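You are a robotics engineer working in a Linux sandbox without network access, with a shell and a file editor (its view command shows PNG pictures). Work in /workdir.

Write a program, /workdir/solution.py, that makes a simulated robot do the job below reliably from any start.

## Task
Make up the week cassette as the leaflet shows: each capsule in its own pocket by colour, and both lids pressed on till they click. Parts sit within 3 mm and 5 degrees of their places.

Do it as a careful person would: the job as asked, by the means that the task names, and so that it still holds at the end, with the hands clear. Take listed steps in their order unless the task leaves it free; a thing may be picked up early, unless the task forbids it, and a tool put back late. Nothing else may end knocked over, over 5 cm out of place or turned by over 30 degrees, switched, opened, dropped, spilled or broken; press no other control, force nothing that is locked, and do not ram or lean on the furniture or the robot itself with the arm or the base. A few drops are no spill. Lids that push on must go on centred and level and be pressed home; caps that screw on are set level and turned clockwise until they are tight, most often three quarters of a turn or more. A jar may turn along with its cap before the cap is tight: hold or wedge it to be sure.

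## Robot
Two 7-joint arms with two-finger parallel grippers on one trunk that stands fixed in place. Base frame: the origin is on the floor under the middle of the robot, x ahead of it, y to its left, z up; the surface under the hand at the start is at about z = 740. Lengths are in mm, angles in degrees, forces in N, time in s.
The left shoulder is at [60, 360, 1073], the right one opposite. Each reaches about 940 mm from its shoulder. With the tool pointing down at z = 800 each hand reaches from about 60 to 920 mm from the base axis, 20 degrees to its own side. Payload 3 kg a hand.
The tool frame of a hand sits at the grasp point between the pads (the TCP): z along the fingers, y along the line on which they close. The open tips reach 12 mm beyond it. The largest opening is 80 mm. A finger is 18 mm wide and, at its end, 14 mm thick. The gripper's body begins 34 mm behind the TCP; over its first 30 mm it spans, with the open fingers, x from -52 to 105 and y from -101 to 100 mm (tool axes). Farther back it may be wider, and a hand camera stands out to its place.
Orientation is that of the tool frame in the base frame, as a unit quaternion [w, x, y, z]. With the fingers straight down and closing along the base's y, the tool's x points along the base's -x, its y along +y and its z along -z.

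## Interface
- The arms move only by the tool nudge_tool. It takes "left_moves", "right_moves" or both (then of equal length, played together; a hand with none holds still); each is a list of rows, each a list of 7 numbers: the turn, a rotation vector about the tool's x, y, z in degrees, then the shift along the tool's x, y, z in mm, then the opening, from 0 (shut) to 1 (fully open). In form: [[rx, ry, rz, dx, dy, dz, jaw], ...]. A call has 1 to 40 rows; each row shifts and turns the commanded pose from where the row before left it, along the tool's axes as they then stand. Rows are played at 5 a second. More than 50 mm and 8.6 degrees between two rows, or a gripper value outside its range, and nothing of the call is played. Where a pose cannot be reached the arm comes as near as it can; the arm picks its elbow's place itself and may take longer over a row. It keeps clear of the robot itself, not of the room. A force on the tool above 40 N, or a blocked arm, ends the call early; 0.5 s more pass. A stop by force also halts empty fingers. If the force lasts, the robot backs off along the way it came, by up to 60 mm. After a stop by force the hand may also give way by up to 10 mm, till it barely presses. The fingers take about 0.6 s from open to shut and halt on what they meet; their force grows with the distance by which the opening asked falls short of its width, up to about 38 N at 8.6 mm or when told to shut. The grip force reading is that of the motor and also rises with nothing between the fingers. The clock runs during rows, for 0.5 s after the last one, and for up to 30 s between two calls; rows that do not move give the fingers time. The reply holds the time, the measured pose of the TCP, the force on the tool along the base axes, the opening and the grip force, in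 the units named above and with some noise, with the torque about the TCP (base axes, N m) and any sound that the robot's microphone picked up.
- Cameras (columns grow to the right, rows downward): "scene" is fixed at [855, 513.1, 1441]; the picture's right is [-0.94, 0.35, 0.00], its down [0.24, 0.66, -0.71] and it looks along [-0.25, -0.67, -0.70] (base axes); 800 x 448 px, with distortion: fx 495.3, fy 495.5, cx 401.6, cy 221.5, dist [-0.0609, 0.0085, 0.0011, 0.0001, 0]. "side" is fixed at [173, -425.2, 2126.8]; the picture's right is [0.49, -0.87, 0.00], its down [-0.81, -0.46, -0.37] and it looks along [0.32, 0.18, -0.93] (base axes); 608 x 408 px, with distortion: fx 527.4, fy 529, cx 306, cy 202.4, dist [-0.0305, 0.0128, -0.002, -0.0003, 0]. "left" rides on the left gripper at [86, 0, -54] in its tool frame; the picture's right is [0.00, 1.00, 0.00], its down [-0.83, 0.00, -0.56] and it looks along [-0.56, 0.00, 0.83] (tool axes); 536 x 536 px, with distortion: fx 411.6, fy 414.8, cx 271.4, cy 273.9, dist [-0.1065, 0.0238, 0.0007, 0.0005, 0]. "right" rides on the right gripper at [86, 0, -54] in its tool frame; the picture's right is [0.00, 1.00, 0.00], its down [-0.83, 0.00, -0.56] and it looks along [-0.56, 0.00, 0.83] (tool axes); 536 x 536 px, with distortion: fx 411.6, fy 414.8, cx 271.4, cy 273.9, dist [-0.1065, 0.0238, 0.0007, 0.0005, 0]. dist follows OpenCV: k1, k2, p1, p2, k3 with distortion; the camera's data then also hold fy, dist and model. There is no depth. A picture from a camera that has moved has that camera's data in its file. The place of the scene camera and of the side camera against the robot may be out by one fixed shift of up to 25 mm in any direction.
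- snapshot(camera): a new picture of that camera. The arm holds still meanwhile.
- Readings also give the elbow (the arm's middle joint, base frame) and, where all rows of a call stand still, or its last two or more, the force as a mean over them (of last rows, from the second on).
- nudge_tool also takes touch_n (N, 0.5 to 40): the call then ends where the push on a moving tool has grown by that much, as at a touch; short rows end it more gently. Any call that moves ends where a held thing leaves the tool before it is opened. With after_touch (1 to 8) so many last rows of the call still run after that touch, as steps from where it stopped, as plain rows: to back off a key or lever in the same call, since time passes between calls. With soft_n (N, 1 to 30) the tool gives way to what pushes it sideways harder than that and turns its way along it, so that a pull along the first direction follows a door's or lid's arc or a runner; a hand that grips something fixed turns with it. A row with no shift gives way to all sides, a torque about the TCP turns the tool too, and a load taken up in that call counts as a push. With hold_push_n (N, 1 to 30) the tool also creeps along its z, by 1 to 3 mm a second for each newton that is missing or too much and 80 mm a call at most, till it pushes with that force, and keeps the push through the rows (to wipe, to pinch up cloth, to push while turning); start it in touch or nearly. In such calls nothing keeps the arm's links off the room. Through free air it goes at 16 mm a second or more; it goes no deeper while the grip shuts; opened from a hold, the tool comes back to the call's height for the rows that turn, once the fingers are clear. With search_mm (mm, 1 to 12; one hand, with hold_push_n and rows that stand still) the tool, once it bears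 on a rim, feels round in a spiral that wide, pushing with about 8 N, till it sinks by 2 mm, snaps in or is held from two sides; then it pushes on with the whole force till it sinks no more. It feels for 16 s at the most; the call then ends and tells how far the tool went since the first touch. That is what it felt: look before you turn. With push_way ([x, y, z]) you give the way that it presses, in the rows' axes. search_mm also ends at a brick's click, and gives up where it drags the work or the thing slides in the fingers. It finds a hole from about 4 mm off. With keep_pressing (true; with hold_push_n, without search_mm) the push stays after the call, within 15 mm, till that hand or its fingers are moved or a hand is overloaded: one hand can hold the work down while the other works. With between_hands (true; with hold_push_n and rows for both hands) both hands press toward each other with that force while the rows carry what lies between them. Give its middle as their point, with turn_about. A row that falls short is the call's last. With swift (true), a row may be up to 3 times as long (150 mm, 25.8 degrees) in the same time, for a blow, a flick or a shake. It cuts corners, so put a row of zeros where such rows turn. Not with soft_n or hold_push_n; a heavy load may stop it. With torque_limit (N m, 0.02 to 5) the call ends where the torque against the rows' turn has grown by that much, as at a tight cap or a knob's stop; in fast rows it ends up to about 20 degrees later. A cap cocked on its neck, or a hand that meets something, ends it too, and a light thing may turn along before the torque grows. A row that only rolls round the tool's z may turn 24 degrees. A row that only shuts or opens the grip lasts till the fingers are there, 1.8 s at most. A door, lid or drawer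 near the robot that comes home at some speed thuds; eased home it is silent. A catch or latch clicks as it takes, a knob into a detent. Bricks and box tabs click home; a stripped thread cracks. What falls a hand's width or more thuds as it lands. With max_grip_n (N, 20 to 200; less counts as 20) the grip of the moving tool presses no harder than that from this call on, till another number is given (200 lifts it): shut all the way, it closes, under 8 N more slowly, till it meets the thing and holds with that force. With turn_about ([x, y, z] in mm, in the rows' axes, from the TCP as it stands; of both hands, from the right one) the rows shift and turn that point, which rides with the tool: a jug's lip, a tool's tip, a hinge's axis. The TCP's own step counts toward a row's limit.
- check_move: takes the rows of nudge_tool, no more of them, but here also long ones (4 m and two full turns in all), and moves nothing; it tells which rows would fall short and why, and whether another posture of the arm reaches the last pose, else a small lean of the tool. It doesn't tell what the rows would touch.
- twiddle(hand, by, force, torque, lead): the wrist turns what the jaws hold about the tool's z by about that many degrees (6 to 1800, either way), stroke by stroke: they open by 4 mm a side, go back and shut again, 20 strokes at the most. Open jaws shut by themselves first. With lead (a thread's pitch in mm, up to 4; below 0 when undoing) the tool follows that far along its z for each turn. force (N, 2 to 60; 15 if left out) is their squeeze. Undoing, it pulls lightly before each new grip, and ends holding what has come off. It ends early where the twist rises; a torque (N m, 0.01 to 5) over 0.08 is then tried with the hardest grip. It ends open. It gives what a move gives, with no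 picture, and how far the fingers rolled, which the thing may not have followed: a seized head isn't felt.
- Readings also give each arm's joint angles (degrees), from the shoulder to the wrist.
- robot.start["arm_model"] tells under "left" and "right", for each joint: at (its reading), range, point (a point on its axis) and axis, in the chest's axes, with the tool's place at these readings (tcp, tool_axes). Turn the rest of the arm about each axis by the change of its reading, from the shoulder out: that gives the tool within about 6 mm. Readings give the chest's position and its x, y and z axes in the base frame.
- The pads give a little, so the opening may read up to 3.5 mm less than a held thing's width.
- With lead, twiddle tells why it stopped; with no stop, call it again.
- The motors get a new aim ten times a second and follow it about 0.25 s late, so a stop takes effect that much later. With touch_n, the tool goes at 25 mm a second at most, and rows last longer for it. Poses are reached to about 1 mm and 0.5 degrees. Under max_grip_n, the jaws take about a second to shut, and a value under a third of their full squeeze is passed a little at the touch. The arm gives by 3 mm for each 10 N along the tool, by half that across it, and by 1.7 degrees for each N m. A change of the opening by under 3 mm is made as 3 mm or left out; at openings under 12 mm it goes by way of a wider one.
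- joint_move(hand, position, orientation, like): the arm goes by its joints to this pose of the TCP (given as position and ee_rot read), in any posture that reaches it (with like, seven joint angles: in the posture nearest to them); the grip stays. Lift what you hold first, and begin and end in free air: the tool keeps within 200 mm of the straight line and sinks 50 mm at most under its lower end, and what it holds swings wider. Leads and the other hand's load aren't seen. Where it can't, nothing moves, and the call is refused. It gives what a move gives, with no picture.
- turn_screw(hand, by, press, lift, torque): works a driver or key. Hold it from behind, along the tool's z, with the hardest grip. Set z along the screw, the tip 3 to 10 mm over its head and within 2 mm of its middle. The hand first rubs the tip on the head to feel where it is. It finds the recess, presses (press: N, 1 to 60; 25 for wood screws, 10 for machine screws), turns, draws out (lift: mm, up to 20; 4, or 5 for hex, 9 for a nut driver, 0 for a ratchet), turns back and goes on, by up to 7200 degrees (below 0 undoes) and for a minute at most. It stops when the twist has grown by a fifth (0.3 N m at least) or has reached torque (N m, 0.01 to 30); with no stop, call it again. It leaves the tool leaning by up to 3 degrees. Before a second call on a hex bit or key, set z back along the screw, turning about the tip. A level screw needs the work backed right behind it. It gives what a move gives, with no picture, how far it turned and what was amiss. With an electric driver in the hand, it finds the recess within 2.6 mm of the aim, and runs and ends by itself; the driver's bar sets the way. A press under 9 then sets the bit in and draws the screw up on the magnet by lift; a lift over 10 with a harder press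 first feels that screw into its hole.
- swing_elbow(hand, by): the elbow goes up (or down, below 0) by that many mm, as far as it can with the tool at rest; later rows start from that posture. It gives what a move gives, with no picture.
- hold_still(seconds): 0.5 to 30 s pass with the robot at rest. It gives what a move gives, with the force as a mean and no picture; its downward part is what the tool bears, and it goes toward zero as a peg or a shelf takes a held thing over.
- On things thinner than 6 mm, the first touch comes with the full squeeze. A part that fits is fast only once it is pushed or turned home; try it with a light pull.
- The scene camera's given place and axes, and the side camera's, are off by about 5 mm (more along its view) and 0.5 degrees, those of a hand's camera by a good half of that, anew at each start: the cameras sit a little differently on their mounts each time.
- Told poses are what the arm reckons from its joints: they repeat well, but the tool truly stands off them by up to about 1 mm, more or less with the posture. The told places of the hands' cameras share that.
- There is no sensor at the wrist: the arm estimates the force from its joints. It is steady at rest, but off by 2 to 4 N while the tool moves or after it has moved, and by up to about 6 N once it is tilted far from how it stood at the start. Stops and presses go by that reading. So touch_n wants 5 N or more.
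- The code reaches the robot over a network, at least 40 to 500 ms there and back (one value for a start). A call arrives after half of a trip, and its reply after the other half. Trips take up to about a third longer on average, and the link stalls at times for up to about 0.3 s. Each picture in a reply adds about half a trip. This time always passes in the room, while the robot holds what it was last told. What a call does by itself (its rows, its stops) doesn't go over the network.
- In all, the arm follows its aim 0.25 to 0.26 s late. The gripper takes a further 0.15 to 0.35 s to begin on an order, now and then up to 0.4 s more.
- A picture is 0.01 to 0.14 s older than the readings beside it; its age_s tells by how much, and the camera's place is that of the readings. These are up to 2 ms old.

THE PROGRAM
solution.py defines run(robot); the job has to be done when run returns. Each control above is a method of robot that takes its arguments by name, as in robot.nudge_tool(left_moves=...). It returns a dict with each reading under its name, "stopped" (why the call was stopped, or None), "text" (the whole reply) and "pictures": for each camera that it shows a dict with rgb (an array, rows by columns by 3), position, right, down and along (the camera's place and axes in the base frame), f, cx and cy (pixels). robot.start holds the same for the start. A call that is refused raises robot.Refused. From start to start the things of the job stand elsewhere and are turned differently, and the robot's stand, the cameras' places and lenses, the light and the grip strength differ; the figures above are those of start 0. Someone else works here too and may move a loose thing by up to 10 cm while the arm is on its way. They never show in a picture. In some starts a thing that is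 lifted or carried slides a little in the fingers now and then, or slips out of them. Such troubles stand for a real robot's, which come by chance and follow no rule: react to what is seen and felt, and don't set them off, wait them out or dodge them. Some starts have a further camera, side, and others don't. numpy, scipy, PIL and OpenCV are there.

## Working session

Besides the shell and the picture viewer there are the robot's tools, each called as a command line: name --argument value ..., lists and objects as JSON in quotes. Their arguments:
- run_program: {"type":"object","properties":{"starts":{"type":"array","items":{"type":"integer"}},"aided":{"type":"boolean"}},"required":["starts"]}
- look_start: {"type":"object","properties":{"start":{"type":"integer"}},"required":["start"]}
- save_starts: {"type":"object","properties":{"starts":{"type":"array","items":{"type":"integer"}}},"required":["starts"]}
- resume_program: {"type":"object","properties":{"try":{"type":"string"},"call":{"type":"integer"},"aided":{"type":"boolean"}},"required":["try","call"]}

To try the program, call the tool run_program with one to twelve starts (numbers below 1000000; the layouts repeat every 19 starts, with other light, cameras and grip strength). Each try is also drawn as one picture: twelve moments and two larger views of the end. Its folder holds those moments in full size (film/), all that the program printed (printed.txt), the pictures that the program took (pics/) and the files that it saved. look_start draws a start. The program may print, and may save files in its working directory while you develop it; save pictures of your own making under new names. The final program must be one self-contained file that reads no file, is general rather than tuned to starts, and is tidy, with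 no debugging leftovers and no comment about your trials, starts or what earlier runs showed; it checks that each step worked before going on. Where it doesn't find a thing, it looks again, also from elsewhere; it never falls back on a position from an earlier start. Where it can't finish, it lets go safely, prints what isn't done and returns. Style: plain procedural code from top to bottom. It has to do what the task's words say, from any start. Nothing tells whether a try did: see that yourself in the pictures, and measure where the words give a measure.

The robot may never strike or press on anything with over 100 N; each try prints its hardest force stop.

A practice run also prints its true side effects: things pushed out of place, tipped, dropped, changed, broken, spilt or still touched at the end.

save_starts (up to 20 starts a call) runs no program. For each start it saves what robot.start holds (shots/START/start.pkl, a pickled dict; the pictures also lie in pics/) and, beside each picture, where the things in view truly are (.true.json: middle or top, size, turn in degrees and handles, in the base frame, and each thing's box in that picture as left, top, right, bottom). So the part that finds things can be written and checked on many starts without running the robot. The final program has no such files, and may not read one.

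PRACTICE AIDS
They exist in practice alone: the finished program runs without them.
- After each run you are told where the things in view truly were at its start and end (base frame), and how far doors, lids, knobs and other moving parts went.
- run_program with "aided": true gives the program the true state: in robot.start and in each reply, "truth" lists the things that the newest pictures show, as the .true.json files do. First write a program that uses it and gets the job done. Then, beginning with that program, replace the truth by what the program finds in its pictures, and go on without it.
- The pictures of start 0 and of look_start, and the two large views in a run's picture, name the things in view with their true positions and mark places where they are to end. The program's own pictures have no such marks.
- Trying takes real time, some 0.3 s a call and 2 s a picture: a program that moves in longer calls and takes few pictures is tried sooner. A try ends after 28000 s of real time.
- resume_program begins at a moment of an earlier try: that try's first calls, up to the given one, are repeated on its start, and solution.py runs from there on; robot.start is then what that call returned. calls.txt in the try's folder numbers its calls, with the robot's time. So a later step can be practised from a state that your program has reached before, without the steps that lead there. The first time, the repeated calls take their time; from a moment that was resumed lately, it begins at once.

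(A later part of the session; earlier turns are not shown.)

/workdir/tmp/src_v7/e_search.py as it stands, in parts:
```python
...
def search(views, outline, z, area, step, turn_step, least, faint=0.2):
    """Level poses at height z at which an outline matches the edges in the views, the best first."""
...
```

run_program --starts '[50,51,52,53,54,55,56,58]' --aided true

```text
start 50: the program ran to its end; ended at 860 s after 530 calls; force stops 0; side effects: none; picture: runs/024_start50/film.png
truly, at the start (base frame, mm): week cassette middle [621.0, -258.0, 747.0], turned 14.0 degrees; morning strip middle [568.0, -591.0, 753.0], turned -85.0 degrees; moringa capsule middle [589.0, 35.0, 749.0], turned -91.0 degrees; beetroot capsule middle [695.0, 50.0, 749.0], turned 7.0 degrees; moringa capsule middle [430.0, -50.0, 745.0], turned 39.0 degrees; beetroot capsule middle [701.0, -29.0, 749.0], turned 100.0 degrees; moringa capsule middle [481.0, -76.0, 745.0], turned -134.0 degrees; calcium capsule middle [766.0, 65.0, 749.0], turned 129.0 degrees; calcium capsule middle [766.0, -27.0, 749.0], turned 167.0 degrees; evening strip middle [636.0, -584.0, 753.0], turned -85.0 degrees; black seed capsule middle [668.0, 140.0, 749.0], turned -55.0 degrees; calcium capsule middle [725.0, 141.0, 749.0], turned -105.0 degrees; black seed capsule middle [617.0, 48.0, 749.0], turned 92.0 degrees; beetroot capsule middle [695.0, 100.0, 749.0], turned -7.0 degrees; black seed capsule middle [641.0, 12.0, 749.0], turned -167.0 degrees; moringa capsule middle [552.0, 95.0, 749.0], turned -38.0 degrees
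truly, at the end (base frame, mm): week cassette middle [616.0, -259.0, 747.0], turned 13.0 degrees; morning strip middle [605.0, -231.0, 755.0], turned 13.0 degrees; moringa capsule middle [667.0, -278.0, 758.0], turned -79.0 degrees; beetroot capsule middle [610.0, -232.0, 758.0], turned 102.0 degrees; moringa capsule middle [589.0, -237.0, 758.0], turned 103.0 degrees; beetroot capsule middle [566.0, -242.0, 758.0], turned 107.0 degrees; moringa capsule middle [544.0, -246.0, 758.0], turned -78.0 degrees; calcium capsule middle [673.0, -216.0, 758.0], turned 97.0 degrees; calcium capsule middle [651.0, -221.0, 758.0], turned -77.0 degrees; evening strip middle [619.0, -289.0, 755.0], turned 13.0 degrees; black seed capsule middle [687.0, -272.0, 758.0], turned -72.0 degrees; calcium capsule middle [580.0, -300.0, 758.0], turned -76.0 degrees; black seed capsule middle [644.0, -285.0, 758.0], turned 105.0 degrees; beetroot capsule middle [623.0, -289.0, 758.0], turned 107.0 degrees; black seed capsule middle [601.0, -294.0, 758.0], turned -75.0 degrees; moringa capsule middle [630.0, -226.0, 758.0], turned -78.0 degrees
solution.py:466: RuntimeWarning: divide by zero encountered in log
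  rim, wall = np.log(sample(view["rgb"], pixels)).mean(axis=2)
solution.py:467: RuntimeWarning: invalid value encountered in subtract
  steps += list((rim - wall)[is_free(view, pixels[0]) & is_free(view, pixels[1])])
The cassette is made up and both lids have clicked.

start 51: the program ran to its end; ended at 869 s after 484 calls; force stops 0; side effects: none; picture: runs/024_start51/film.png
truly, at the start (base frame, mm): week cassette middle [608.0, -149.0, 747.0], turned -30.0 degrees; morning strip middle [548.0, -434.0, 753.0], turned -95.0 degrees; moringa capsule middle [472.0, 144.0, 745.0], turned -20.0 degrees; beetroot capsule middle [695.0, 150.0, 749.0], turned 7.0 degrees; moringa capsule middle [575.0, 100.0, 749.0], turned 0.0 degrees; beetroot capsule middle [715.0, 69.0, 749.0], turned -138.0 degrees; moringa capsule middle [579.0, 8.0, 749.0], turned 164.0 degrees; calcium capsule middle [755.0, 150.0, 749.0], turned -7.0 degrees; calcium capsule middle [766.0, 29.0, 749.0], turned -90.0 degrees; evening strip middle [616.0, -440.0, 753.0], turned -95.0 degrees; black seed capsule middle [611.0, 234.0, 749.0], turned 34.0 degrees; calcium capsule middle [755.0, 200.0, 749.0], turned 0.0 degrees; black seed capsule middle [635.0, 150.0, 749.0], turned -7.0 degrees; beetroot capsule middle [669.0, 185.0, 749.0], turned -28.0 degrees; black seed capsule middle [614.0, 112.0, 749.0], turned -175.0 degrees; moringa capsule middle [506.0, 214.0, 745.0], turned 125.0 degrees
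truly, at the end (base frame, mm): week cassette middle [608.0, -151.0, 747.0], turned -30.0 degrees; morning strip middle [620.0, -124.0, 755.0], turned -30.0 degrees; moringa capsule middle [565.0, -92.0, 758.0], turned -119.0 degrees; beetroot capsule middle [594.0, -178.0, 758.0], turned -120.0 degrees; moringa capsule middle [605.0, -114.0, 758.0], turned -120.0 degrees; beetroot capsule middle [623.0, -127.0, 758.0], turned -122.0 degrees; moringa capsule middle [630.0, -200.0, 758.0], turned 60.0 degrees; calcium capsule middle [661.0, -149.0, 758.0], turned -122.0 degrees; calcium capsule middle [555.0, -154.0, 758.0], turned -116.0 degrees; evening strip middle [590.0, -176.0, 755.0], turned -30.0 degrees; black seed capsule middle [611.0, -190.0, 758.0], turned 62.0 degrees; calcium capsule middle [680.0, -157.0, 758.0], turned -123.0 degrees; black seed capsule middle [535.0, -146.0, 758.0], turned -123.0 degrees; beetroot capsule middle [585.0, -105.0, 758.0], turned -119.0 degrees; black seed capsule middle [575.0, -166.0, 758.0], turned 58.0 degrees; moringa capsule middle [641.0, -138.0, 758.0], turned 58.0 degrees
solution.py:466: RuntimeWarning: divide by zero encountered in log
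  rim, wall = np.log(sample(view["rgb"], pixels)).mean(axis=2)
solution.py:467: RuntimeWarning: invalid value encountered in subtract
  steps += list((rim - wall)[is_free(view, pixels[0]) & is_free(view, pixels[1])])
The cassette is made up and both lids have clicked.

start 52: the program ran to its end; ended at 948 s after 582 calls; force stops 0; side effects: none; picture: runs/024_start52/film.png
truly, at the start (base frame, mm): week cassette middle [753.0, -87.0, 747.0], turned 148.0 degrees; morning strip middle [457.0, -398.0, 749.0], turned -69.0 degrees; moringa capsule middle [531.0, 186.0, 745.0], turned -78.0 degrees; beetroot capsule middle [745.0, 200.0, 749.0], turned 7.0 degrees; moringa capsule middle [494.0, 78.0, 745.0], turned -130.0 degrees; beetroot capsule middle [783.0, 116.0, 749.0], turned -143.0 degrees; moringa capsule middle [625.0, 100.0, 749.0], turned 0.0 degrees; calcium capsule middle [825.0, 214.0, 749.0], turned 91.0 degrees; calcium capsule middle [805.0, 150.0, 749.0], turned 7.0 degrees; evening strip middle [689.0, -384.0, 753.0], turned -93.0 degrees; black seed capsule middle [690.0, 230.0, 749.0], turned -6.0 degrees; calcium capsule middle [805.0, 250.0, 749.0], turned 0.0 degrees; black seed capsule middle [685.0, 200.0, 749.0], turned -7.0 degrees; beetroot capsule middle [763.0, 289.0, 749.0], turned -23.0 degrees; black seed capsule middle [665.0, 167.0, 749.0], turned 98.0 degrees; moringa capsule middle [536.0, 252.0, 745.0], turned -117.0 degrees
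truly, at the end (base frame, mm): week cassette middle [753.0, -87.0, 747.0], turned 148.0 degrees; morning strip middle [741.0, -115.0, 755.0], turned 148.0 degrees; moringa capsule middle [793.0, -147.0, 758.0], turned -122.0 degrees; beetroot capsule middle [774.0, -136.0, 758.0], turned -123.0 degrees; moringa capsule middle [756.0, -125.0, 758.0], turned -119.0 degrees; beetroot capsule middle [738.0, -113.0, 758.0], turned -123.0 degrees; moringa capsule middle [720.0, -101.0, 758.0], turned 61.0 degrees; calcium capsule middle [805.0, -85.0, 758.0], turned 58.0 degrees; calcium capsule middle [682.0, -77.0, 758.0], turned -121.0 degrees; evening strip middle [772.0, -64.0, 755.0], turned 148.0 degrees; black seed capsule middle [713.0, -25.0, 758.0], turned -122.0 degrees; calcium capsule middle [699.0, -90.0, 758.0], turned -122.0 degrees; black seed capsule middle [750.0, -50.0, 758.0], turned -122.0 degrees; beetroot capsule middle [767.0, -62.0, 758.0], turned -122.0 degrees; black seed capsule middle [787.0, -74.0, 758.0], turned 58.0 degrees; moringa capsule middle [730.0, -39.0, 758.0], turned -121.0 degrees
solution.py:466: RuntimeWarning: divide by zero encountered in log
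  rim, wall = np.log(sample(view["rgb"], pixels)).mean(axis=2)
solution.py:467: RuntimeWarning: invalid value encountered in subtract
  steps += list((rim - wall)[is_free(view, pixels[0]) & is_free(view, pixels[1])])
The cassette is made up and both lids have clicked.

start 53: the program ran to its end; ended at 791 s after 473 calls; force stops 1, the hardest at 42 N; side effects: none; picture: runs/024_start53/film.png
truly, at the start (base frame, mm): week cassette middle [695.0, -74.0, 747.0], turned -34.0 degrees; morning strip middle [598.0, -330.0, 753.0], turned -97.0 degrees; moringa capsule middle [607.0, 222.0, 749.0], turned -126.0 degrees; beetroot capsule middle [760.0, 219.0, 749.0], turned 6.0 degrees; moringa capsule middle [605.0, 137.0, 749.0], turned -30.0 degrees; beetroot capsule middle [759.0, 169.0, 749.0], turned 6.0 degrees; moringa capsule middle [552.0, 101.0, 745.0], turned 127.0 degrees; calcium capsule middle [820.0, 218.0, 749.0], turned -8.0 degrees; calcium capsule middle [811.0, 141.0, 749.0], turned -100.0 degrees; evening strip middle [666.0, -339.0, 753.0], turned -97.0 degrees; black seed capsule middle [701.0, 270.0, 749.0], turned -8.0 degrees; calcium capsule middle [831.0, 257.0, 749.0], turned 36.0 degrees; black seed capsule middle [700.0, 220.0, 749.0], turned -8.0 degrees; beetroot capsule middle [755.0, 246.0, 749.0], turned -168.0 degrees; black seed capsule middle [699.0, 170.0, 749.0], turned -8.0 degrees; moringa capsule middle [553.0, 235.0, 745.0], turned -63.0 degrees
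truly, at the end (base frame, mm): week cassette middle [696.0, -74.0, 747.0], turned -34.0 degrees; morning strip middle [710.0, -48.0, 755.0], turned -34.0 degrees; moringa capsule middle [717.0, -125.0, 758.0], turned -123.0 degrees; beetroot capsule middle [712.0, -50.0, 758.0], turned -124.0 degrees; moringa capsule middle [732.0, -62.0, 758.0], turned -124.0 degrees; beetroot capsule middle [676.0, -24.0, 758.0], turned -124.0 degrees; moringa capsule middle [657.0, -14.0, 758.0], turned 56.0 degrees; calcium capsule middle [750.0, -76.0, 758.0], turned -124.0 degrees; calcium capsule middle [644.0, -77.0, 758.0], turned -124.0 degrees; evening strip middle [677.0, -97.0, 755.0], turned -34.0 degrees; black seed capsule middle [624.0, -62.0, 758.0], turned -124.0 degrees; calcium capsule middle [768.0, -87.0, 758.0], turned -125.0 degrees; black seed capsule middle [661.0, -86.0, 758.0], turned -124.0 degrees; beetroot capsule middle [681.0, -100.0, 758.0], turned 56.0 degrees; black seed capsule middle [698.0, -113.0, 758.0], turned -125.0 degrees; moringa capsule middle [693.0, -38.0, 758.0], turned -124.0 degrees
solution.py:466: RuntimeWarning: divide by zero encountered in log
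  rim, wall = np.log(sample(view["rgb"], pixels)).mean(axis=2)
solution.py:467: RuntimeWarning: invalid value encountered in subtract
  steps += list((rim - wall)[is_free(view, pixels[0]) & is_free(view, pixels[1])])
The cassette is made up and both lids have clicked.

start 54: the program ran to its end; ended at 815 s after 484 calls; force stops 1, the hardest at 40 N; side effects: none; picture: runs/024_start54/film.png
truly, at the start (base frame, mm): week cassette middle [643.0, -121.0, 747.0], turned 83.0 degrees; morning strip middle [438.0, -298.0, 749.0], turned 115.0 degrees; moringa capsule middle [552.0, 220.0, 749.0], turned 80.0 degrees; beetroot capsule middle [690.0, 182.0, 749.0], turned -74.0 degrees; moringa capsule middle [470.0, 65.0, 745.0], turned 30.0 degrees; beetroot capsule middle [712.0, 129.0, 749.0], turned -33.0 degrees; moringa capsule middle [509.0, 65.0, 745.0], turned 91.0 degrees; calcium capsule middle [766.0, 191.0, 749.0], turned -9.0 degrees; calcium capsule middle [766.0, 108.0, 749.0], turned 68.0 degrees; evening strip middle [631.0, -371.0, 753.0], turned -90.0 degrees; black seed capsule middle [648.0, 245.0, 749.0], turned -9.0 degrees; calcium capsule middle [759.0, 258.0, 749.0], turned 154.0 degrees; black seed capsule middle [646.0, 195.0, 749.0], turned -9.0 degrees; beetroot capsule middle [687.0, 232.0, 749.0], turned -22.0 degrees; black seed capsule middle [644.0, 145.0, 749.0], turned -9.0 degrees; moringa capsule middle [466.0, 166.0, 745.0], turned -49.0 degrees
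truly, at the end (base frame, mm): week cassette middle [646.0, -122.0, 747.0], turned 83.0 degrees; morning strip middle [616.0, -122.0, 755.0], turned 83.0 degrees; moringa capsule middle [682.0, -81.0, 758.0], turned 172.0 degrees; beetroot capsule middle [610.0, -161.0, 758.0], turned -8.0 degrees; moringa capsule middle [615.0, -140.0, 758.0], turned 173.0 degrees; beetroot capsule middle [615.0, -117.0, 758.0], turned -7.0 degrees; moringa capsule middle [620.0, -96.0, 758.0], turned 173.0 degrees; calcium capsule middle [625.0, -52.0, 758.0], turned -8.0 degrees; calcium capsule middle [669.0, -169.0, 758.0], turned -10.0 degrees; evening strip middle [675.0, -129.0, 755.0], turned 83.0 degrees; black seed capsule middle [674.0, -148.0, 758.0], turned -9.0 degrees; calcium capsule middle [623.0, -75.0, 758.0], turned 173.0 degrees; black seed capsule middle [679.0, -104.0, 758.0], turned -7.0 degrees; beetroot capsule middle [674.0, -126.0, 758.0], turned -8.0 degrees; black seed capsule middle [683.0, -59.0, 758.0], turned -7.0 degrees; moringa capsule middle [608.0, -183.0, 758.0], turned 171.0 degrees
solution.py:466: RuntimeWarning: divide by zero encountered in log
  rim, wall = np.log(sample(view["rgb"], pixels)).mean(axis=2)
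solution.py:467: RuntimeWarning: invalid value encountered in subtract
  steps += list((rim - wall)[is_free(view, pixels[0]) & is_free(view, pixels[1])])
The cassette is made up and both lids have clicked.

start 55: the program ran to its end; ended at 1043 s after 629 calls; force stops 0; side effects: none; picture: runs/024_start55/film.png
truly, at the start (base frame, mm): week cassette middle [708.0, -140.0, 747.0], turned -179.0 degrees; morning strip middle [510.0, -499.0, 749.0], turned 101.0 degrees; moringa capsule middle [603.0, 177.0, 749.0], turned 97.0 degrees; beetroot capsule middle [742.0, 165.0, 749.0], turned 4.0 degrees; moringa capsule middle [476.0, 78.0, 745.0], turned -145.0 degrees; beetroot capsule middle [739.0, 134.0, 749.0], turned 9.0 degrees; moringa capsule middle [595.0, 48.0, 749.0], turned -55.0 degrees; calcium capsule middle [802.0, 162.0, 749.0], turned -10.0 degrees; calcium capsule middle [799.0, 112.0, 749.0], turned 4.0 degrees; evening strip middle [692.0, -415.0, 753.0], turned -93.0 degrees; black seed capsule middle [665.0, 260.0, 749.0], turned 18.0 degrees; calcium capsule middle [804.0, 212.0, 749.0], turned -3.0 degrees; black seed capsule middle [682.0, 167.0, 749.0], turned -10.0 degrees; beetroot capsule middle [722.0, 235.0, 749.0], turned -58.0 degrees; black seed capsule middle [679.0, 117.0, 749.0], turned -10.0 degrees; moringa capsule middle [565.0, 268.0, 746.0], turned -145.0 degrees
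truly, at the end (base frame, mm): week cassette middle [710.0, -141.0, 747.0], turned -178.0 degrees; morning strip middle [715.0, -171.0, 755.0], turned -178.0 degrees; moringa capsule middle [776.0, -168.0, 758.0], turned 92.0 degrees; beetroot capsule middle [711.0, -170.0, 758.0], turned -90.0 degrees; moringa capsule middle [733.0, -170.0, 758.0], turned -88.0 degrees; beetroot capsule middle [710.0, -109.0, 758.0], turned -88.0 degrees; moringa capsule middle [690.0, -170.0, 758.0], turned -90.0 degrees; calcium capsule middle [645.0, -172.0, 758.0], turned -90.0 degrees; calcium capsule middle [753.0, -108.0, 758.0], turned -89.0 degrees; evening strip middle [713.0, -111.0, 755.0], turned -178.0 degrees; black seed capsule middle [643.0, -113.0, 758.0], turned -88.0 degrees; calcium capsule middle [668.0, -171.0, 758.0], turned -87.0 degrees; black seed capsule middle [687.0, -111.0, 758.0], turned -87.0 degrees; beetroot capsule middle [755.0, -170.0, 758.0], turned -90.0 degrees; black seed capsule middle [732.0, -109.0, 758.0], turned -86.0 degrees; moringa capsule middle [666.0, -113.0, 758.0], turned 92.0 degrees
solution.py:466: RuntimeWarning: divide by zero encountered in log
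  rim, wall = np.log(sample(view["rgb"], pixels)).mean(axis=2)
solution.py:467: RuntimeWarning: invalid value encountered in subtract
  steps += list((rim - wall)[is_free(view, pixels[0]) & is_free(view, pixels[1])])
The cassette is made up and both lids have clicked.

start 56: the program ran to its end; ended at 890 s after 540 calls; force stops 0; side effects: none; picture: runs/024_start56/film.png
truly, at the start (base frame, mm): week cassette middle [652.0, -243.0, 747.0], turned 148.0 degrees; morning strip middle [488.0, -477.0, 749.0], turned 94.0 degrees; moringa capsule middle [520.0, 116.0, 745.0], turned 81.0 degrees; beetroot capsule middle [750.0, 76.0, 749.0], turned 78.0 degrees; moringa capsule middle [625.0, 50.0, 749.0], turned 0.0 degrees; beetroot capsule middle [756.0, 26.0, 749.0], turned -158.0 degrees; moringa capsule middle [537.0, 7.0, 745.0], turned -146.0 degrees; calcium capsule middle [805.0, 100.0, 749.0], turned -7.0 degrees; calcium capsule middle [812.0, 19.0, 749.0], turned -55.0 degrees; evening strip middle [681.0, -508.0, 753.0], turned -89.0 degrees; black seed capsule middle [685.0, 150.0, 749.0], turned -7.0 degrees; calcium capsule middle [822.0, 159.0, 749.0], turned -176.0 degrees; black seed capsule middle [685.0, 100.0, 749.0], turned -7.0 degrees; beetroot capsule middle [722.0, 156.0, 749.0], turned -76.0 degrees; black seed capsule middle [667.0, 31.0, 749.0], turned -165.0 degrees; moringa capsule middle [652.0, 133.0, 749.0], turned 99.0 degrees
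truly, at the end (base frame, mm): week cassette middle [651.0, -242.0, 747.0], turned 149.0 degrees; morning strip middle [639.0, -269.0, 755.0], turned 149.0 degrees; moringa capsule middle [692.0, -300.0, 758.0], turned 59.0 degrees; beetroot capsule middle [636.0, -268.0, 758.0], turned 59.0 degrees; moringa capsule middle [617.0, -255.0, 758.0], turned 60.0 degrees; beetroot capsule middle [674.0, -292.0, 758.0], turned -121.0 degrees; moringa capsule middle [655.0, -279.0, 758.0], turned -121.0 degrees; calcium capsule middle [599.0, -244.0, 758.0], turned -124.0 degrees; calcium capsule middle [705.0, -237.0, 758.0], turned -122.0 degrees; evening strip middle [670.0, -217.0, 755.0], turned 149.0 degrees; black seed capsule middle [610.0, -181.0, 758.0], turned -120.0 degrees; calcium capsule middle [581.0, -233.0, 758.0], turned 59.0 degrees; black seed capsule middle [647.0, -205.0, 758.0], turned 59.0 degrees; beetroot capsule middle [667.0, -215.0, 758.0], turned -121.0 degrees; black seed capsule middle [686.0, -228.0, 758.0], turned -121.0 degrees; moringa capsule middle [628.0, -193.0, 758.0], turned 59.0 degrees
solution.py:466: RuntimeWarning: divide by zero encountered in log
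  rim, wall = np.log(sample(view["rgb"], pixels)).mean(axis=2)
solution.py:467: RuntimeWarning: invalid value encountered in subtract
  steps += list((rim - wall)[is_free(view, pixels[0]) & is_free(view, pixels[1])])
The cassette is made up and both lids have clicked.

start 58: the program ran to its end; ended at 793 s after 472 calls; force stops 0; side effects: none; picture: runs/024_start58/film.png
truly, at the start (base frame, mm): week cassette middle [618.0, -96.0, 747.0], turned 158.0 degrees; morning strip middle [423.0, -302.0, 749.0], turned -106.0 degrees; moringa capsule middle [578.0, 199.0, 749.0], turned 128.0 degrees; beetroot capsule middle [700.0, 223.0, 749.0], turned 10.0 degrees; moringa capsule middle [576.0, 146.0, 749.0], turned 6.0 degrees; beetroot capsule middle [702.0, 173.0, 749.0], turned 10.0 degrees; moringa capsule middle [480.0, 161.0, 745.0], turned 169.0 degrees; calcium capsule middle [760.0, 225.0, 749.0], turned -4.0 degrees; calcium capsule middle [768.0, 154.0, 749.0], turned 46.0 degrees; evening strip middle [640.0, -367.0, 753.0], turned -88.0 degrees; black seed capsule middle [638.0, 270.0, 749.0], turned -4.0 degrees; calcium capsule middle [722.0, 313.0, 749.0], turned 172.0 degrees; black seed capsule middle [652.0, 221.0, 749.0], turned 113.0 degrees; beetroot capsule middle [697.0, 272.0, 749.0], turned -4.0 degrees; black seed capsule middle [642.0, 170.0, 749.0], turned -4.0 degrees; moringa capsule middle [402.0, 120.0, 745.0], turned -68.0 degrees
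truly, at the end (base frame, mm): week cassette middle [620.0, -97.0, 747.0], turned 158.0 degrees; morning strip middle [612.0, -126.0, 755.0], turned 158.0 degrees; moringa capsule middle [630.0, -133.0, 758.0], turned 68.0 degrees; beetroot capsule middle [608.0, -127.0, 758.0], turned -112.0 degrees; moringa capsule middle [593.0, -51.0, 758.0], turned -112.0 degrees; beetroot capsule middle [633.0, -67.0, 758.0], turned -114.0 degrees; moringa capsule middle [589.0, -117.0, 758.0], turned 68.0 degrees; calcium capsule middle [568.0, -109.0, 758.0], turned -114.0 degrees; calcium capsule middle [548.0, -101.0, 758.0], turned -112.0 degrees; evening strip middle [636.0, -70.0, 755.0], turned 158.0 degrees; black seed capsule middle [652.0, -75.0, 758.0], turned -112.0 degrees; calcium capsule middle [672.0, -85.0, 758.0], turned 68.0 degrees; black seed capsule middle [693.0, -93.0, 758.0], turned 68.0 degrees; beetroot capsule middle [651.0, -141.0, 758.0], turned -112.0 degrees; black seed capsule middle [612.0, -59.0, 758.0], turned -112.0 degrees; moringa capsule middle [670.0, -149.0, 758.0], turned -112.0 degrees
solution.py:466: RuntimeWarning: divide by zero encountered in log
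  rim, wall = np.log(sample(view["rgb"], pixels)).mean(axis=2)
solution.py:467: RuntimeWarning: invalid value encountered in subtract
  steps += list((rim - wall)[is_free(view, pixels[0]) & is_free(view, pixels[1])])
The cassette is made up and both lids have clicked.
```

```bash
cd /workdir; python3 tmp/ev.py runs/024_*; for d in runs/024_*; do echo == $d; grep -nE "MISHAP|left the tool|UNSEEN|STOPPED|CONTORTED|SET ASIDE|NOT FLAT|40 N|cassette again" $d/log.txt | cut -c1-200; done; grep -h " pol " runs/024_*/log.txt | python3 -c "
import sys,re,numpy as np
R=[]
for l in sys.stdin:
    m=re.search(r'\) ([\d.]+) ([\d.]+) pol ([-\d.]+) first ([-\d.]+)',l)
    if m: R.append(list(map(float,m.groups())))
R=np.array(R); print(len(R)); print(np.percentile(R,[0,1,5,50,100],axis=0)); s=R[R[:,2]!=0]; print(np.sort(s[:,0]+s[:,2])[:20])"
```

```text
024_start50 13 capsules, worst 2.6 mm 6 deg CAPSULE calcium capsule morning6 [-0.8 -0.9] z758 skew -6 | CAPSULE black seed capsule evening6 [0.3 1.4] z758 skew 5 ; mishaps 1 strokes 1 snaps 2 real slips 1 fake 0
024_start51 13 capsules, worst 2.3 mm 4 deg  ; mishaps 0 strokes 3 snaps 2 real slips 0 fake 0
024_start52 13 capsules, worst 1.9 mm 3 deg  ; mishaps 2 strokes 2 snaps 2 real slips 0 fake 0
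024_start53 13 capsules, worst 3.0 mm 1 deg CAPSULE calcium capsule evening1 [ 2.6 -1.6] z758 skew 0 ; mishaps 1 strokes 1 snaps 2 real slips 0 fake 0
024_start54 13 capsules, worst 1.8 mm 3 deg  ; mishaps 0 strokes 0 snaps 2 real slips 0 fake 0
024_start55 13 capsules, worst 2.3 mm 2 deg  ; mishaps 2 strokes 2 snaps 2 real slips 1 fake 0
024_start56 13 capsules, worst 2.1 mm 3 deg  ; mishaps 1 strokes 2 snaps 2 real slips 0 fake 0
024_start58 13 capsules, worst 3.1 mm 2 deg CAPSULE moringa capsule evening5 [-1.7 -2.5] z758 skew 0 ; mishaps 0 strokes 3 snaps 2 real slips 0 fake 0
== runs/024_start50
219:stopped right in row 3 (right hand): the held thing left the tool; the commanded pose is now the measured one (613.0 -290.7 804.7 y12.7 l0.1,0.0)
220:SET ASIDE (630.0 -50.0 751.5 y0.0 l0.0,0.0)
221:MISHAP
228:SET ASIDE (630.0 -50.0 751.5 y0.0 l0.0,0.0)
== runs/024_start51
== runs/024_start52
107:   #54    #55 capsule right black (537.3 253.6 745.2 y63.0 l1.0,-0.4) 0.98 T[536 252 745 y-117 t0] UNSEEN
108:MISHAP
134:MISHAP
194:CONTORTED [27.9, 3.8, -46.4, 134.8, 4.0, 42.8, -21.4]
== runs/024_start53
152:  held (-6.0 2.7 -10.5 y30.0 l-0.3,0.2) STOPPED HIGH
153:MISHAP
== runs/024_start54
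109:CONTORTED [34.1, 4.2, -52.5, 135.0, 4.6, 42.3, -21.5]
202:stopped right in row 11 (right hand): the force on the tool passed its limit at 40 N (the readings are from after the stop); the commanded pose is now the measured one (613.9 -121.7 780.7 y82.7 l0
218:SET ASIDE (480.0 -100.0 747.5 y0.0 l0.0,0.0)
== runs/024_start55
15:CONTORTED [51.9, 8.4, -70.4, 134.6, 11.7, 43.2, -27.2]
100:  skew NOT FLAT R[6.6 -0.8 z762 yaw 20]
102:  skew NOT FLAT R[6.5 -0.8 z762 yaw 20]
218:stopped right in row 4 (right hand): the held thing left the tool; the commanded pose is now the measured one (761.6 -423.7 806.1 y87.0 l0.2,-0.9)
219:SET ASIDE (510.0 -120.0 747.5 y0.0 l0.0,0.0)
220:MISHAP
226:MISHAP
== runs/024_start56
120:   #60    #61 capsule right white (684.4 -18.8 749.2 y-23.4 l0.1,0.4) 0.66 T[680 -18 749 y-22 t9] UNSEEN
121:MISHAP
161:CONTORTED [29.6, 3.9, -48.1, 135.0, 4.3, 42.4, -21.3]
== runs/024_start58
353
[[0.84   0.18   0.     0.95  ]
 [0.8552 0.2204 0.     0.9952]
 [0.89   0.33   0.836  1.712 ]
 [0.96   0.59   0.98   1.93  ]
 [1.     0.95   1.     2.    ]]
[1.45 1.57 1.62 1.65 1.67 1.7  1.7  1.72 1.72 1.75 1.78 1.78 1.8  1.8
 1.82 1.82 1.82 1.82 1.82 1.82]
```

```bash
cd /workdir; sed -n '196,260p' runs/024_start50/log.txt | cut -c1-220; cat tmp/n1.py
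```

```text
=== lids 664.7
   #92 part (706.3 -581.5 749.4 y95.6 l1.2,0.1) 1.07 T[620 -288 755 y13 t0]
   #93 part (705.6 -582.6 751.7 y95.1 l0.1,0.3) 1.01 T[620 -288 755 y13 t0]
settle 1.29 0.35
grasp (1.4 -0.1 -0.2 y0.1 l0.1,0.3)
   #94 held (0.7 0.0 -14.7 y0.0 l0.0,-0.3) 0.75 (4.1 -0.2 -15.3 y-0.1 l-0.1,0.4) 0.97
   #95 held (4.1 -0.2 -15.3 y-0.1 l-0.1,0.4) 0.82 (1.8 -0.3 -15.0 y-0.2 l-0.1,-0.8) 0.87
   #96 held (4.1 -0.2 -15.3 y-0.1 l-0.1,0.4) 0.9 (5.1 -0.4 -16.3 y-0.0 l-0.0,-0.2) 0.89
cassette (617.9 -258.7 754.6 y12.9 l-0.3,-0.3) 0.96 0.62 pol 0.86 first 1.81 T[618 -259 747 y13 t0]
strip under lid (-0.5 -0.3 0.0 y-0.2 l-0.0,-0.0) 0.88
settle 0.82 0.34
stopped right in row 10 (right hand): touch (607.6 -230.2 783.7 y12.7 l0.3,-0.4)
lowered (1.1 0.2 1.8 y0.0 l0.1,-0.1) [-0.3, -1.6, 1.1] None
stopped right in row 8 (right hand): touch (608.3 -229.8 783.1 y12.6 l0.5,-0.1)
pressed 18 (1.8 0.4 1.2 y-0.1 l0.4,0.3) [0.0, -1.3, 1.1]
heard snap
stopped right in row 16 (right hand): touch (607.9 -230.2 778.5 y12.7 l0.3,-0.8)
pressed 28 (1.3 0.1 -3.4 y0.0 l0.1,-0.4) [-0.7, -1.3, 2.3]
   #97 part (776.1 -574.9 749.2 y95.8 l1.5,-0.5) 1.07 T[618 -289 755 y13 t0]
   #98 part (775.3 -576.2 751.9 y95.1 l0.1,0.2) 1.02 T[618 -289 755 y13 t0]
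grasp (-0.1 0.1 -0.1 y0.1 l0.1,-0.3)
   #99 held (2.1 0.0 -14.8 y0.0 l0.0,0.3) 0.95 (3.2 -0.3 -15.0 y-0.1 l-0.2,0.5) 0.99
   #100 held (2.1 0.0 -14.8 y0.0 l0.0,0.3) 0.64 (2.4 0.1 -20.5 y-0.0 l-0.1,-0.4) 0.94
stopped right in row 3 (right hand): the held thing left the tool; the commanded pose is now the measured one (613.0 -290.7 804.7 y12.7 l0.1,0.0)
SET ASIDE (630.0 -50.0 751.5 y0.0 l0.0,0.0)
MISHAP
   #101    #102    #103    #104    #105    #106    #107    #108    #109 lids 0.87(613.1 -290.3 770.0 y13.8 l-3.2,-1.4)
parts (616.0 -259.1 754.8 y13.3 l-0.1,-0.2) mat (664.0 24.4 748.3 y0.1 l0.0,0.0) (613.1 -290.3 770.0 y13.8 l-3.2,-1.4)
capsules
   #110 part (614.4 -290.3 768.2 y13.7 l-1.8,-2.2) 1.02 T[618 -289 755 y13 t0]
   #111 part (616.1 -290.0 767.7 y14.3 l-2.1,-5.4) 0.89 T[618 -289 755 y13 t0]
grasp (-0.1 -0.5 0.3 y-0.2 l0.0,0.0)
SET ASIDE (630.0 -50.0 751.5 y0.0 l0.0,0.0)
stopped right in row 21 (right hand): touch (627.5 -49.8 765.9 y0.1 l-0.1,-0.5)
   #112 part (630.2 -50.0 751.7 y0.0 l0.5,0.8) 1.08 T[604 -231 755 y13 t0]
   #113 part (630.7 -49.7 751.2 y-0.1 l0.3,0.0) 1.05 T[604 -231 755 y13 t0]
grasp (-0.4 1.0 0.1 y0.1 l-0.2,-0.0)
   #114 held (2.4 0.0 -15.0 y0.0 l0.0,0.0) 0.97 (0.2 -0.1 -14.1 y-0.0 l0.2,-0.3) 0.95
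   #115 held (2.4 0.0 -15.0 y0.0 l0.0,0.0) 0.85 (0.2 0.0 -14.0 y-0.1 l-0.0,-0.8) 0.92
   #116 held (2.4 0.0 -15.0 y0.0 l0.0,0.0) 0.85 (-1.0 0.1 -14.1 y-0.2 l-0.1,-1.3) 0.97
cassette (615.8 -259.3 754.6 y13.3 l-0.1,-0.2) 0.92 0.59 pol 0.73 first 1.65 T[616 -259 747 y13 t0]
strip under lid (0.2 -0.1 0.0 y-0.1 l0.0,0.0) 0.95
settle 0.34 0.29
stopped right in row 10 (right hand): touch (624.5 -288.3 781.6 y13.2 l-0.1,1.0)
lowered (0.3 0.1 0.9 y-0.2 l0.0,-0.3) [-1.5, -1.9, -0.1] None
stopped right in row 8 (right hand): touch (624.6 -288.2 781.5 y13.2 l-0.1,1.1)
pressed 18 (0.4 0.2 0.8 y-0.2 l0.0,-0.1) [-1.3, -1.7, 2.1]
heard snap
stopped right in row 14 (right hand): touch (624.7 -288.2 778.4 y13.3 l-0.2,0.7)
pressed 28 (0.6 0.2 -2.3 y-0.1 l-0.1,-0.6) [-0.5, -1.3, 1.2]
   #117 final lid morning (-1.4 -2.1 4.9 y0.6 l-1.3,1.0) 0.88
   #118 final lid evening (0.5 -0.3 1.2 y-0.0 l0.4,-0.1) 0.81
exec(open('/workdir/tmp/lib.py').read())
def rel(T):
    c=[t for t in T if 'cassette' in t['name']]
    if not c: return None
    c=c[0]; F=pose(c['centre'],c['yaw']); out={}
    for t in T:
        if 'capsule' in t['name']:
            p=carry(inverse(F),t['centre']); i=int(round(p[0]/22))+3
            out[('M' if p[1]>0 else 'E')+str(i)]=(round(p[0]-22*(i-3),1),round(p[1]-30*np.sign(p[1]),1),int(wrap(t['yaw']-c['yaw']-90,180)))
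    return c['centre'],c['yaw'],out
if __name__=='__main__':
  E=loadviews(sys.argv[1])
  for n in range(int(sys.argv[2]),max(E)+1):
    r=rel(E[n]['truth'])
    if r: print(n,r[0],r[1],' '.join('%s:%.0f,%.0f,%d'%(k,*v) for k,v in sorted(r[2].items())))
```

```bash
cd /workdir; sed -n '190,235p' runs/024_start54/log.txt | cut -c1-260; echo; sed -n '100,140p' runs/024_start52/log.txt | cut -c1-220
```

```text
   #88 held (2.8 0.0 -15.0 y0.0 l0.0,-0.1) 0.83 (1.9 -0.1 -15.8 y-0.4 l-0.0,1.1) 0.95
   #89 held (1.9 -0.1 -15.8 y-0.4 l-0.0,1.1) 0.9 (1.9 -0.3 -16.5 y-0.2 l-0.2,0.3) 0.97
   #90 held (1.9 -0.3 -16.5 y-0.2 l-0.2,0.3) 0.97 (1.9 -0.4 -16.9 y-0.1 l-0.3,0.4) 0.98
cassette (643.8 -122.2 753.6 y82.4 l-0.2,0.3) 0.95 0.61 pol 0.91 first 1.86 T[643 -122 747 y83 t0]
strip under lid (0.3 -0.1 0.1 y-0.0 l-0.0,0.0) 0.81
settle 0.99 0.26
stopped right in row 9 (right hand): touch (613.6 -120.3 785.4 y82.8 l0.5,0.1)
lowered (-0.4 -0.0 3.3 y0.2 l0.0,-0.2) [0.3, 0.2, -0.4] None
stopped right in row 5 (right hand): touch (613.9 -122.5 783.5 y82.8 l0.7,0.1)
lowered (-2.6 -0.6 1.4 y0.2 l0.0,-0.3) [1.1, 0.3, 1.1] None
stopped right in row 8 (right hand): touch (614.0 -122.2 783.3 y82.8 l0.5,0.1)
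pressed 18 (-2.3 -0.7 1.2 y0.2 l0.0,-0.2) [1.9, 0.4, 0.8]
stopped right in row 11 (right hand): the force on the tool passed its limit at 40 N (the readings are from after the stop); the commanded pose is now the measured one (613.9 -121.7 780.7 y82.7 l0.1,0.2)
pressed 28 (-1.8 -0.5 -1.4 y0.1 l0.1,0.2) [0.9, -0.2, 1.9]
stopped right in row 13 (right hand): touch (614.4 -121.8 780.6 y82.8 l0.2,-0.1)
pressed 37 (-1.8 -1.0 -1.5 y0.2 l-0.3,0.1) [-0.6, -0.8, 5.1]
   #91 held (1.9 -0.3 -16.5 y-0.2 l-0.2,0.3) 0.89 (1.6 -1.1 -17.3 y-0.2 l-0.7,-1.3) 0.95
   #92 held (1.9 -0.3 -16.5 y-0.2 l-0.2,0.3) 0.69 (1.9 0.6 -22.9 y0.5 l-0.4,3.2) 0.95
cassette (644.7 -121.9 753.3 y82.3 l-0.3,0.5) 0.95 0.62 pol 0.9 first 1.85 T[644 -122 747 y83 t0]
strip under lid (0.4 -0.0 0.1 y0.1 l-0.0,0.1) 0.91
settle 0.57 0.27
lowered (-0.5 0.4 -2.8 y0.2 l-0.2,-0.1) [0.0, 1.0, 0.4] None
stopped right in row 10 (right hand): touch (614.5 -121.3 780.5 y82.1 l2.9,-0.2)
pressed 18 (-1.1 0.7 -7.6 y0.2 l-0.1,0.3) [0.0, -0.1, 1.6]
stopped right in row 10 (right hand): touch (614.5 -121.1 780.5 y82.2 l2.9,-0.4)
pressed 28 (-0.9 0.7 -7.6 y0.3 l-0.3,0.3) [-0.2, -0.8, 1.1]
stopped right in row 14 (right hand): touch (615.0 -121.7 780.5 y82.2 l2.9,-0.4)
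pressed 37 (-1.4 0.2 -7.6 y0.3 l-0.3,0.3) [-1.2, -1.5, 4.4]
SET ASIDE (480.0 -100.0 747.5 y0.0 l0.0,0.0)
   #93 part (477.2 -101.2 748.0 y-0.7 l1.8,-1.1) 1.03 T[615 -121 755 y83 t0]
   #94 part (476.9 -100.6 747.0 y-0.6 l-1.3,0.2) 1.04 T[615 -121 755 y83 t0]
grasp (0.2 -0.1 0.7 y-0.1 l0.1,0.2)
   #95 held (3.4 0.0 -15.6 y0.0 l0.0,-0.2) 0.98 (3.7 0.5 -15.4 y-0.0 l0.2,-0.1) 0.97
   #96 held (3.4 0.0 -15.6 y0.0 l0.0,-0.2) 0.97 (3.4 -0.2 -16.8 y0.1 l-0.1,-1.2) 0.92
   #97 held (3.4 0.0 -15.6 y0.0 l0.0,-0.2) 0.99 (3.7 -0.2 -16.6 y0.1 l-0.1,-1.4) 0.93
cassette (645.6 -122.3 753.4 y82.2 l-0.2,0.5) 0.96 0.63 pol 0.92 first 1.87 T[645 -122 747 y83 t0]
strip under lid (0.5 -0.1 0.1 y0.0 l-0.0,0.0) 0.82
settle 0.31 0.26
stopped right in row 10 (right hand): touch (615.8 -120.4 781.7 y82.3 l-0.2,-0.1)
lowered (0.6 -0.1 0.6 y0.0 l-0.1,0.0) [-0.8, 0.0, 1.4] None
stopped right in row 8 (right hand): touch (615.7 -120.4 781.5 y82.3 l-0.2,-0.1)
pressed 18 (0.6 0.0 0.4 y0.0 l-0.1,0.0) [-0.4, 0.2, 2.0]
heard snap
stopped right in row 14 (right hand): touch (615.8 -120.6 777.5 y82.5 l-0.0,-0.2)
pressed 28 (0.4 -0.1 -3.6 y0.2 l-0.2,-0.2) [-1.8, -0.1, 4.4]
   #98 part (693.2 -413.5 747.4 y92.1 l0.5,-0.4) 1.14 T[675 -130 755 y83 t0]

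  held (0.4 0.3 -8.4 y0.1 l-0.2,0.0) 8.7
   #52 cassette (753.6 -87.6 754.9 y148.5 l-0.1,-0.0) 0.99 0.5 pol 0.97 first 1.96 T[753 -87 747 y148 t0]
  in hand (0.2 -0.1 -8.2 y-0.1 l-0.2,-2.2) 1.0
   #53 cassette (753.2 -88.0 755.0 y148.2 l0.1,-0.0) 0.99 0.36 pol 0.94 first 1.94 T[753 -87 747 y148 t0]
  pocket morning 6 [ 0.02  0.   -0.05] 0.25 white R[-1.8 -0.3 z758 yaw 1]
  skew 0.0 (-0.3 0.2 -6.0 y-0.0 l0.0,-0.0) R[-1.8 -0.3 z758 yaw 1]
=== pocket evening 0 414.1
   #54    #55 capsule right black (537.3 253.6 745.2 y63.0 l1.0,-0.4) 0.98 T[536 252 745 y-117 t0] UNSEEN
MISHAP
off goal right (540.0 -520.0 950.0 y0.0 l0.0,0.0) (536.6 -521.5 946.9 y-0.2 l0.2,0.1) [4.8, 3.0, -23.6, 135.3, 2.0, 42.1, -20.0]
   #56    #57    #58    #59    #60    #61    #62    #63    #64 lids 0.96(835.2 -394.3 747.1 y87.3 l-0.2,-0.5) 0.88(756.5 -392.4 763.6 y88.0 l1.4,20.0)
parts (754.9 -88.5 754.6 y147.9 l-0.1,-0.0) mat (715.7 175.8 748.1 y0.1 l0.0,0.0) (835.2 -394.3 747.1 y87.3 l-0.2,-0.5) (756.5 -392.4 763.6 y88.0 l1.4,20.0)
capsules bla[665 168] gre[538 251] bla[715  90] bla[685 201] bla[690 231] red[764 290] whi[826 214]
   #65 cassette (753.3 -86.8 755.3 y148.2 l0.3,-0.0) 0.98 0.64 pol 1.0 first 1.98 T[753 -87 747 y148 t0]
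  pocket morning 0 [-0.34  0.   -0.72] -0.61 green R[1.2 -0.0 z758 yaw -1]
  pocket morning 1 [0.84 0.   0.03] -0.72 red R[1.0 -0.5 z758 yaw -1]
  pocket morning 2 [-0.32  0.   -0.69] -0.66 green R[1.1 0.4 z758 yaw 3]
   #66 cassette (753.5 -86.9 755.6 y148.1 l0.1,-0.1) 0.98 0.75 pol 0.99 first 1.97 T[753 -87 747 y148 t0]
  pocket morning 3 [0.82 0.   0.02] -0.68 red R[0.3 0.6 z758 yaw -1]
  pocket morning 4 [-0.33  0.   -0.72] -0.63 green R[0.2 0.2 z758 yaw 3]
  pocket morning 5 [ 0.01  0.   -0.08] 0.24 white R[1.7 0.8 z758 yaw 0]
  pocket morning 6 [ 0.01  0.   -0.08] 0.2 white R[-0.7 0.1 z758 yaw 1]
   #67 cassette (753.4 -86.6 755.7 y148.2 l0.3,0.0) 1.0 0.65 pol 0.99 first 1.99 T[753 -87 747 y148 t0]
  pocket evening 0 [-0.2   0.    0.27] -0.89 None R[]
  pocket evening 1 [-0.25  0.    0.35] -0.68 None R[]
  pocket evening 2 [-0.3   0.    0.37] -0.57 None R[]
   #68 cassette (753.3 -86.5 755.8 y148.1 l0.1,-0.0) 0.97 0.66 pol 0.98 first 1.95 T[753 -87 747 y148 t0]
  pocket evening 3 [-0.18  0.    0.23] -0.66 None R[]
  pocket evening 4 [-0.2   0.    0.23] -0.6 None R[]
  pocket evening 5 [-0.17  0.    0.21] -0.77 None R[]
  pocket evening 6 [-0.17  0.    0.23] -0.41 None R[]
   #69    #70 capsule right black (714.8 91.5 749.7 y169.6 l-0.2,-1.2) 1.0 T[665 167 749 y98 t0] 
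  grasp (-1.9 -0.8 9.9 y-150.0 l-4.2,4.3) open 26.3 depth 2.8
  held (-3.4 0.1 -9.3 y150.3 l-1.4,5.8) 0.0
MISHAP
   #71    #72    #73    #74    #75    #76    #77    #78    #79 lids 0.98(832.1 -394.4 752.2 y86.7 l-0.7,2.3) 0.92(761.1 -391.8 753.6 y86.8 l-0.7,4.7)
parts (754.8 -87.3 754.9 y148.0 l0.1,0.1) mat (714.2 177.0 748.1 y0.1 l0.0,-0.0) (832.1 -394.4 752.2 y86.7 l-0.7,2.3) (761.1 -391.8 753.6 y86.8 l-0.7,4.7)
capsules bla[665 169] bla[641  58] bla[685 202] bla[690 232] gre[537 252] red[763 291] whi[825 216]
   #80 cassette (753.2 -86.9 755.3 y148.2 l0.3,0.0) 1.0 0.64 pol 1.0 first 2.0 T[753 -87 747 y148 t0]
  pocket morning 0 [-0.35  0.   -0.75] -0.62 green R[1.0 0.1 z758 yaw -1]
  pocket morning 1 [0.84 0.   0.03] -0.68 red R[0.8 -0.4 z758 yaw -1]
```

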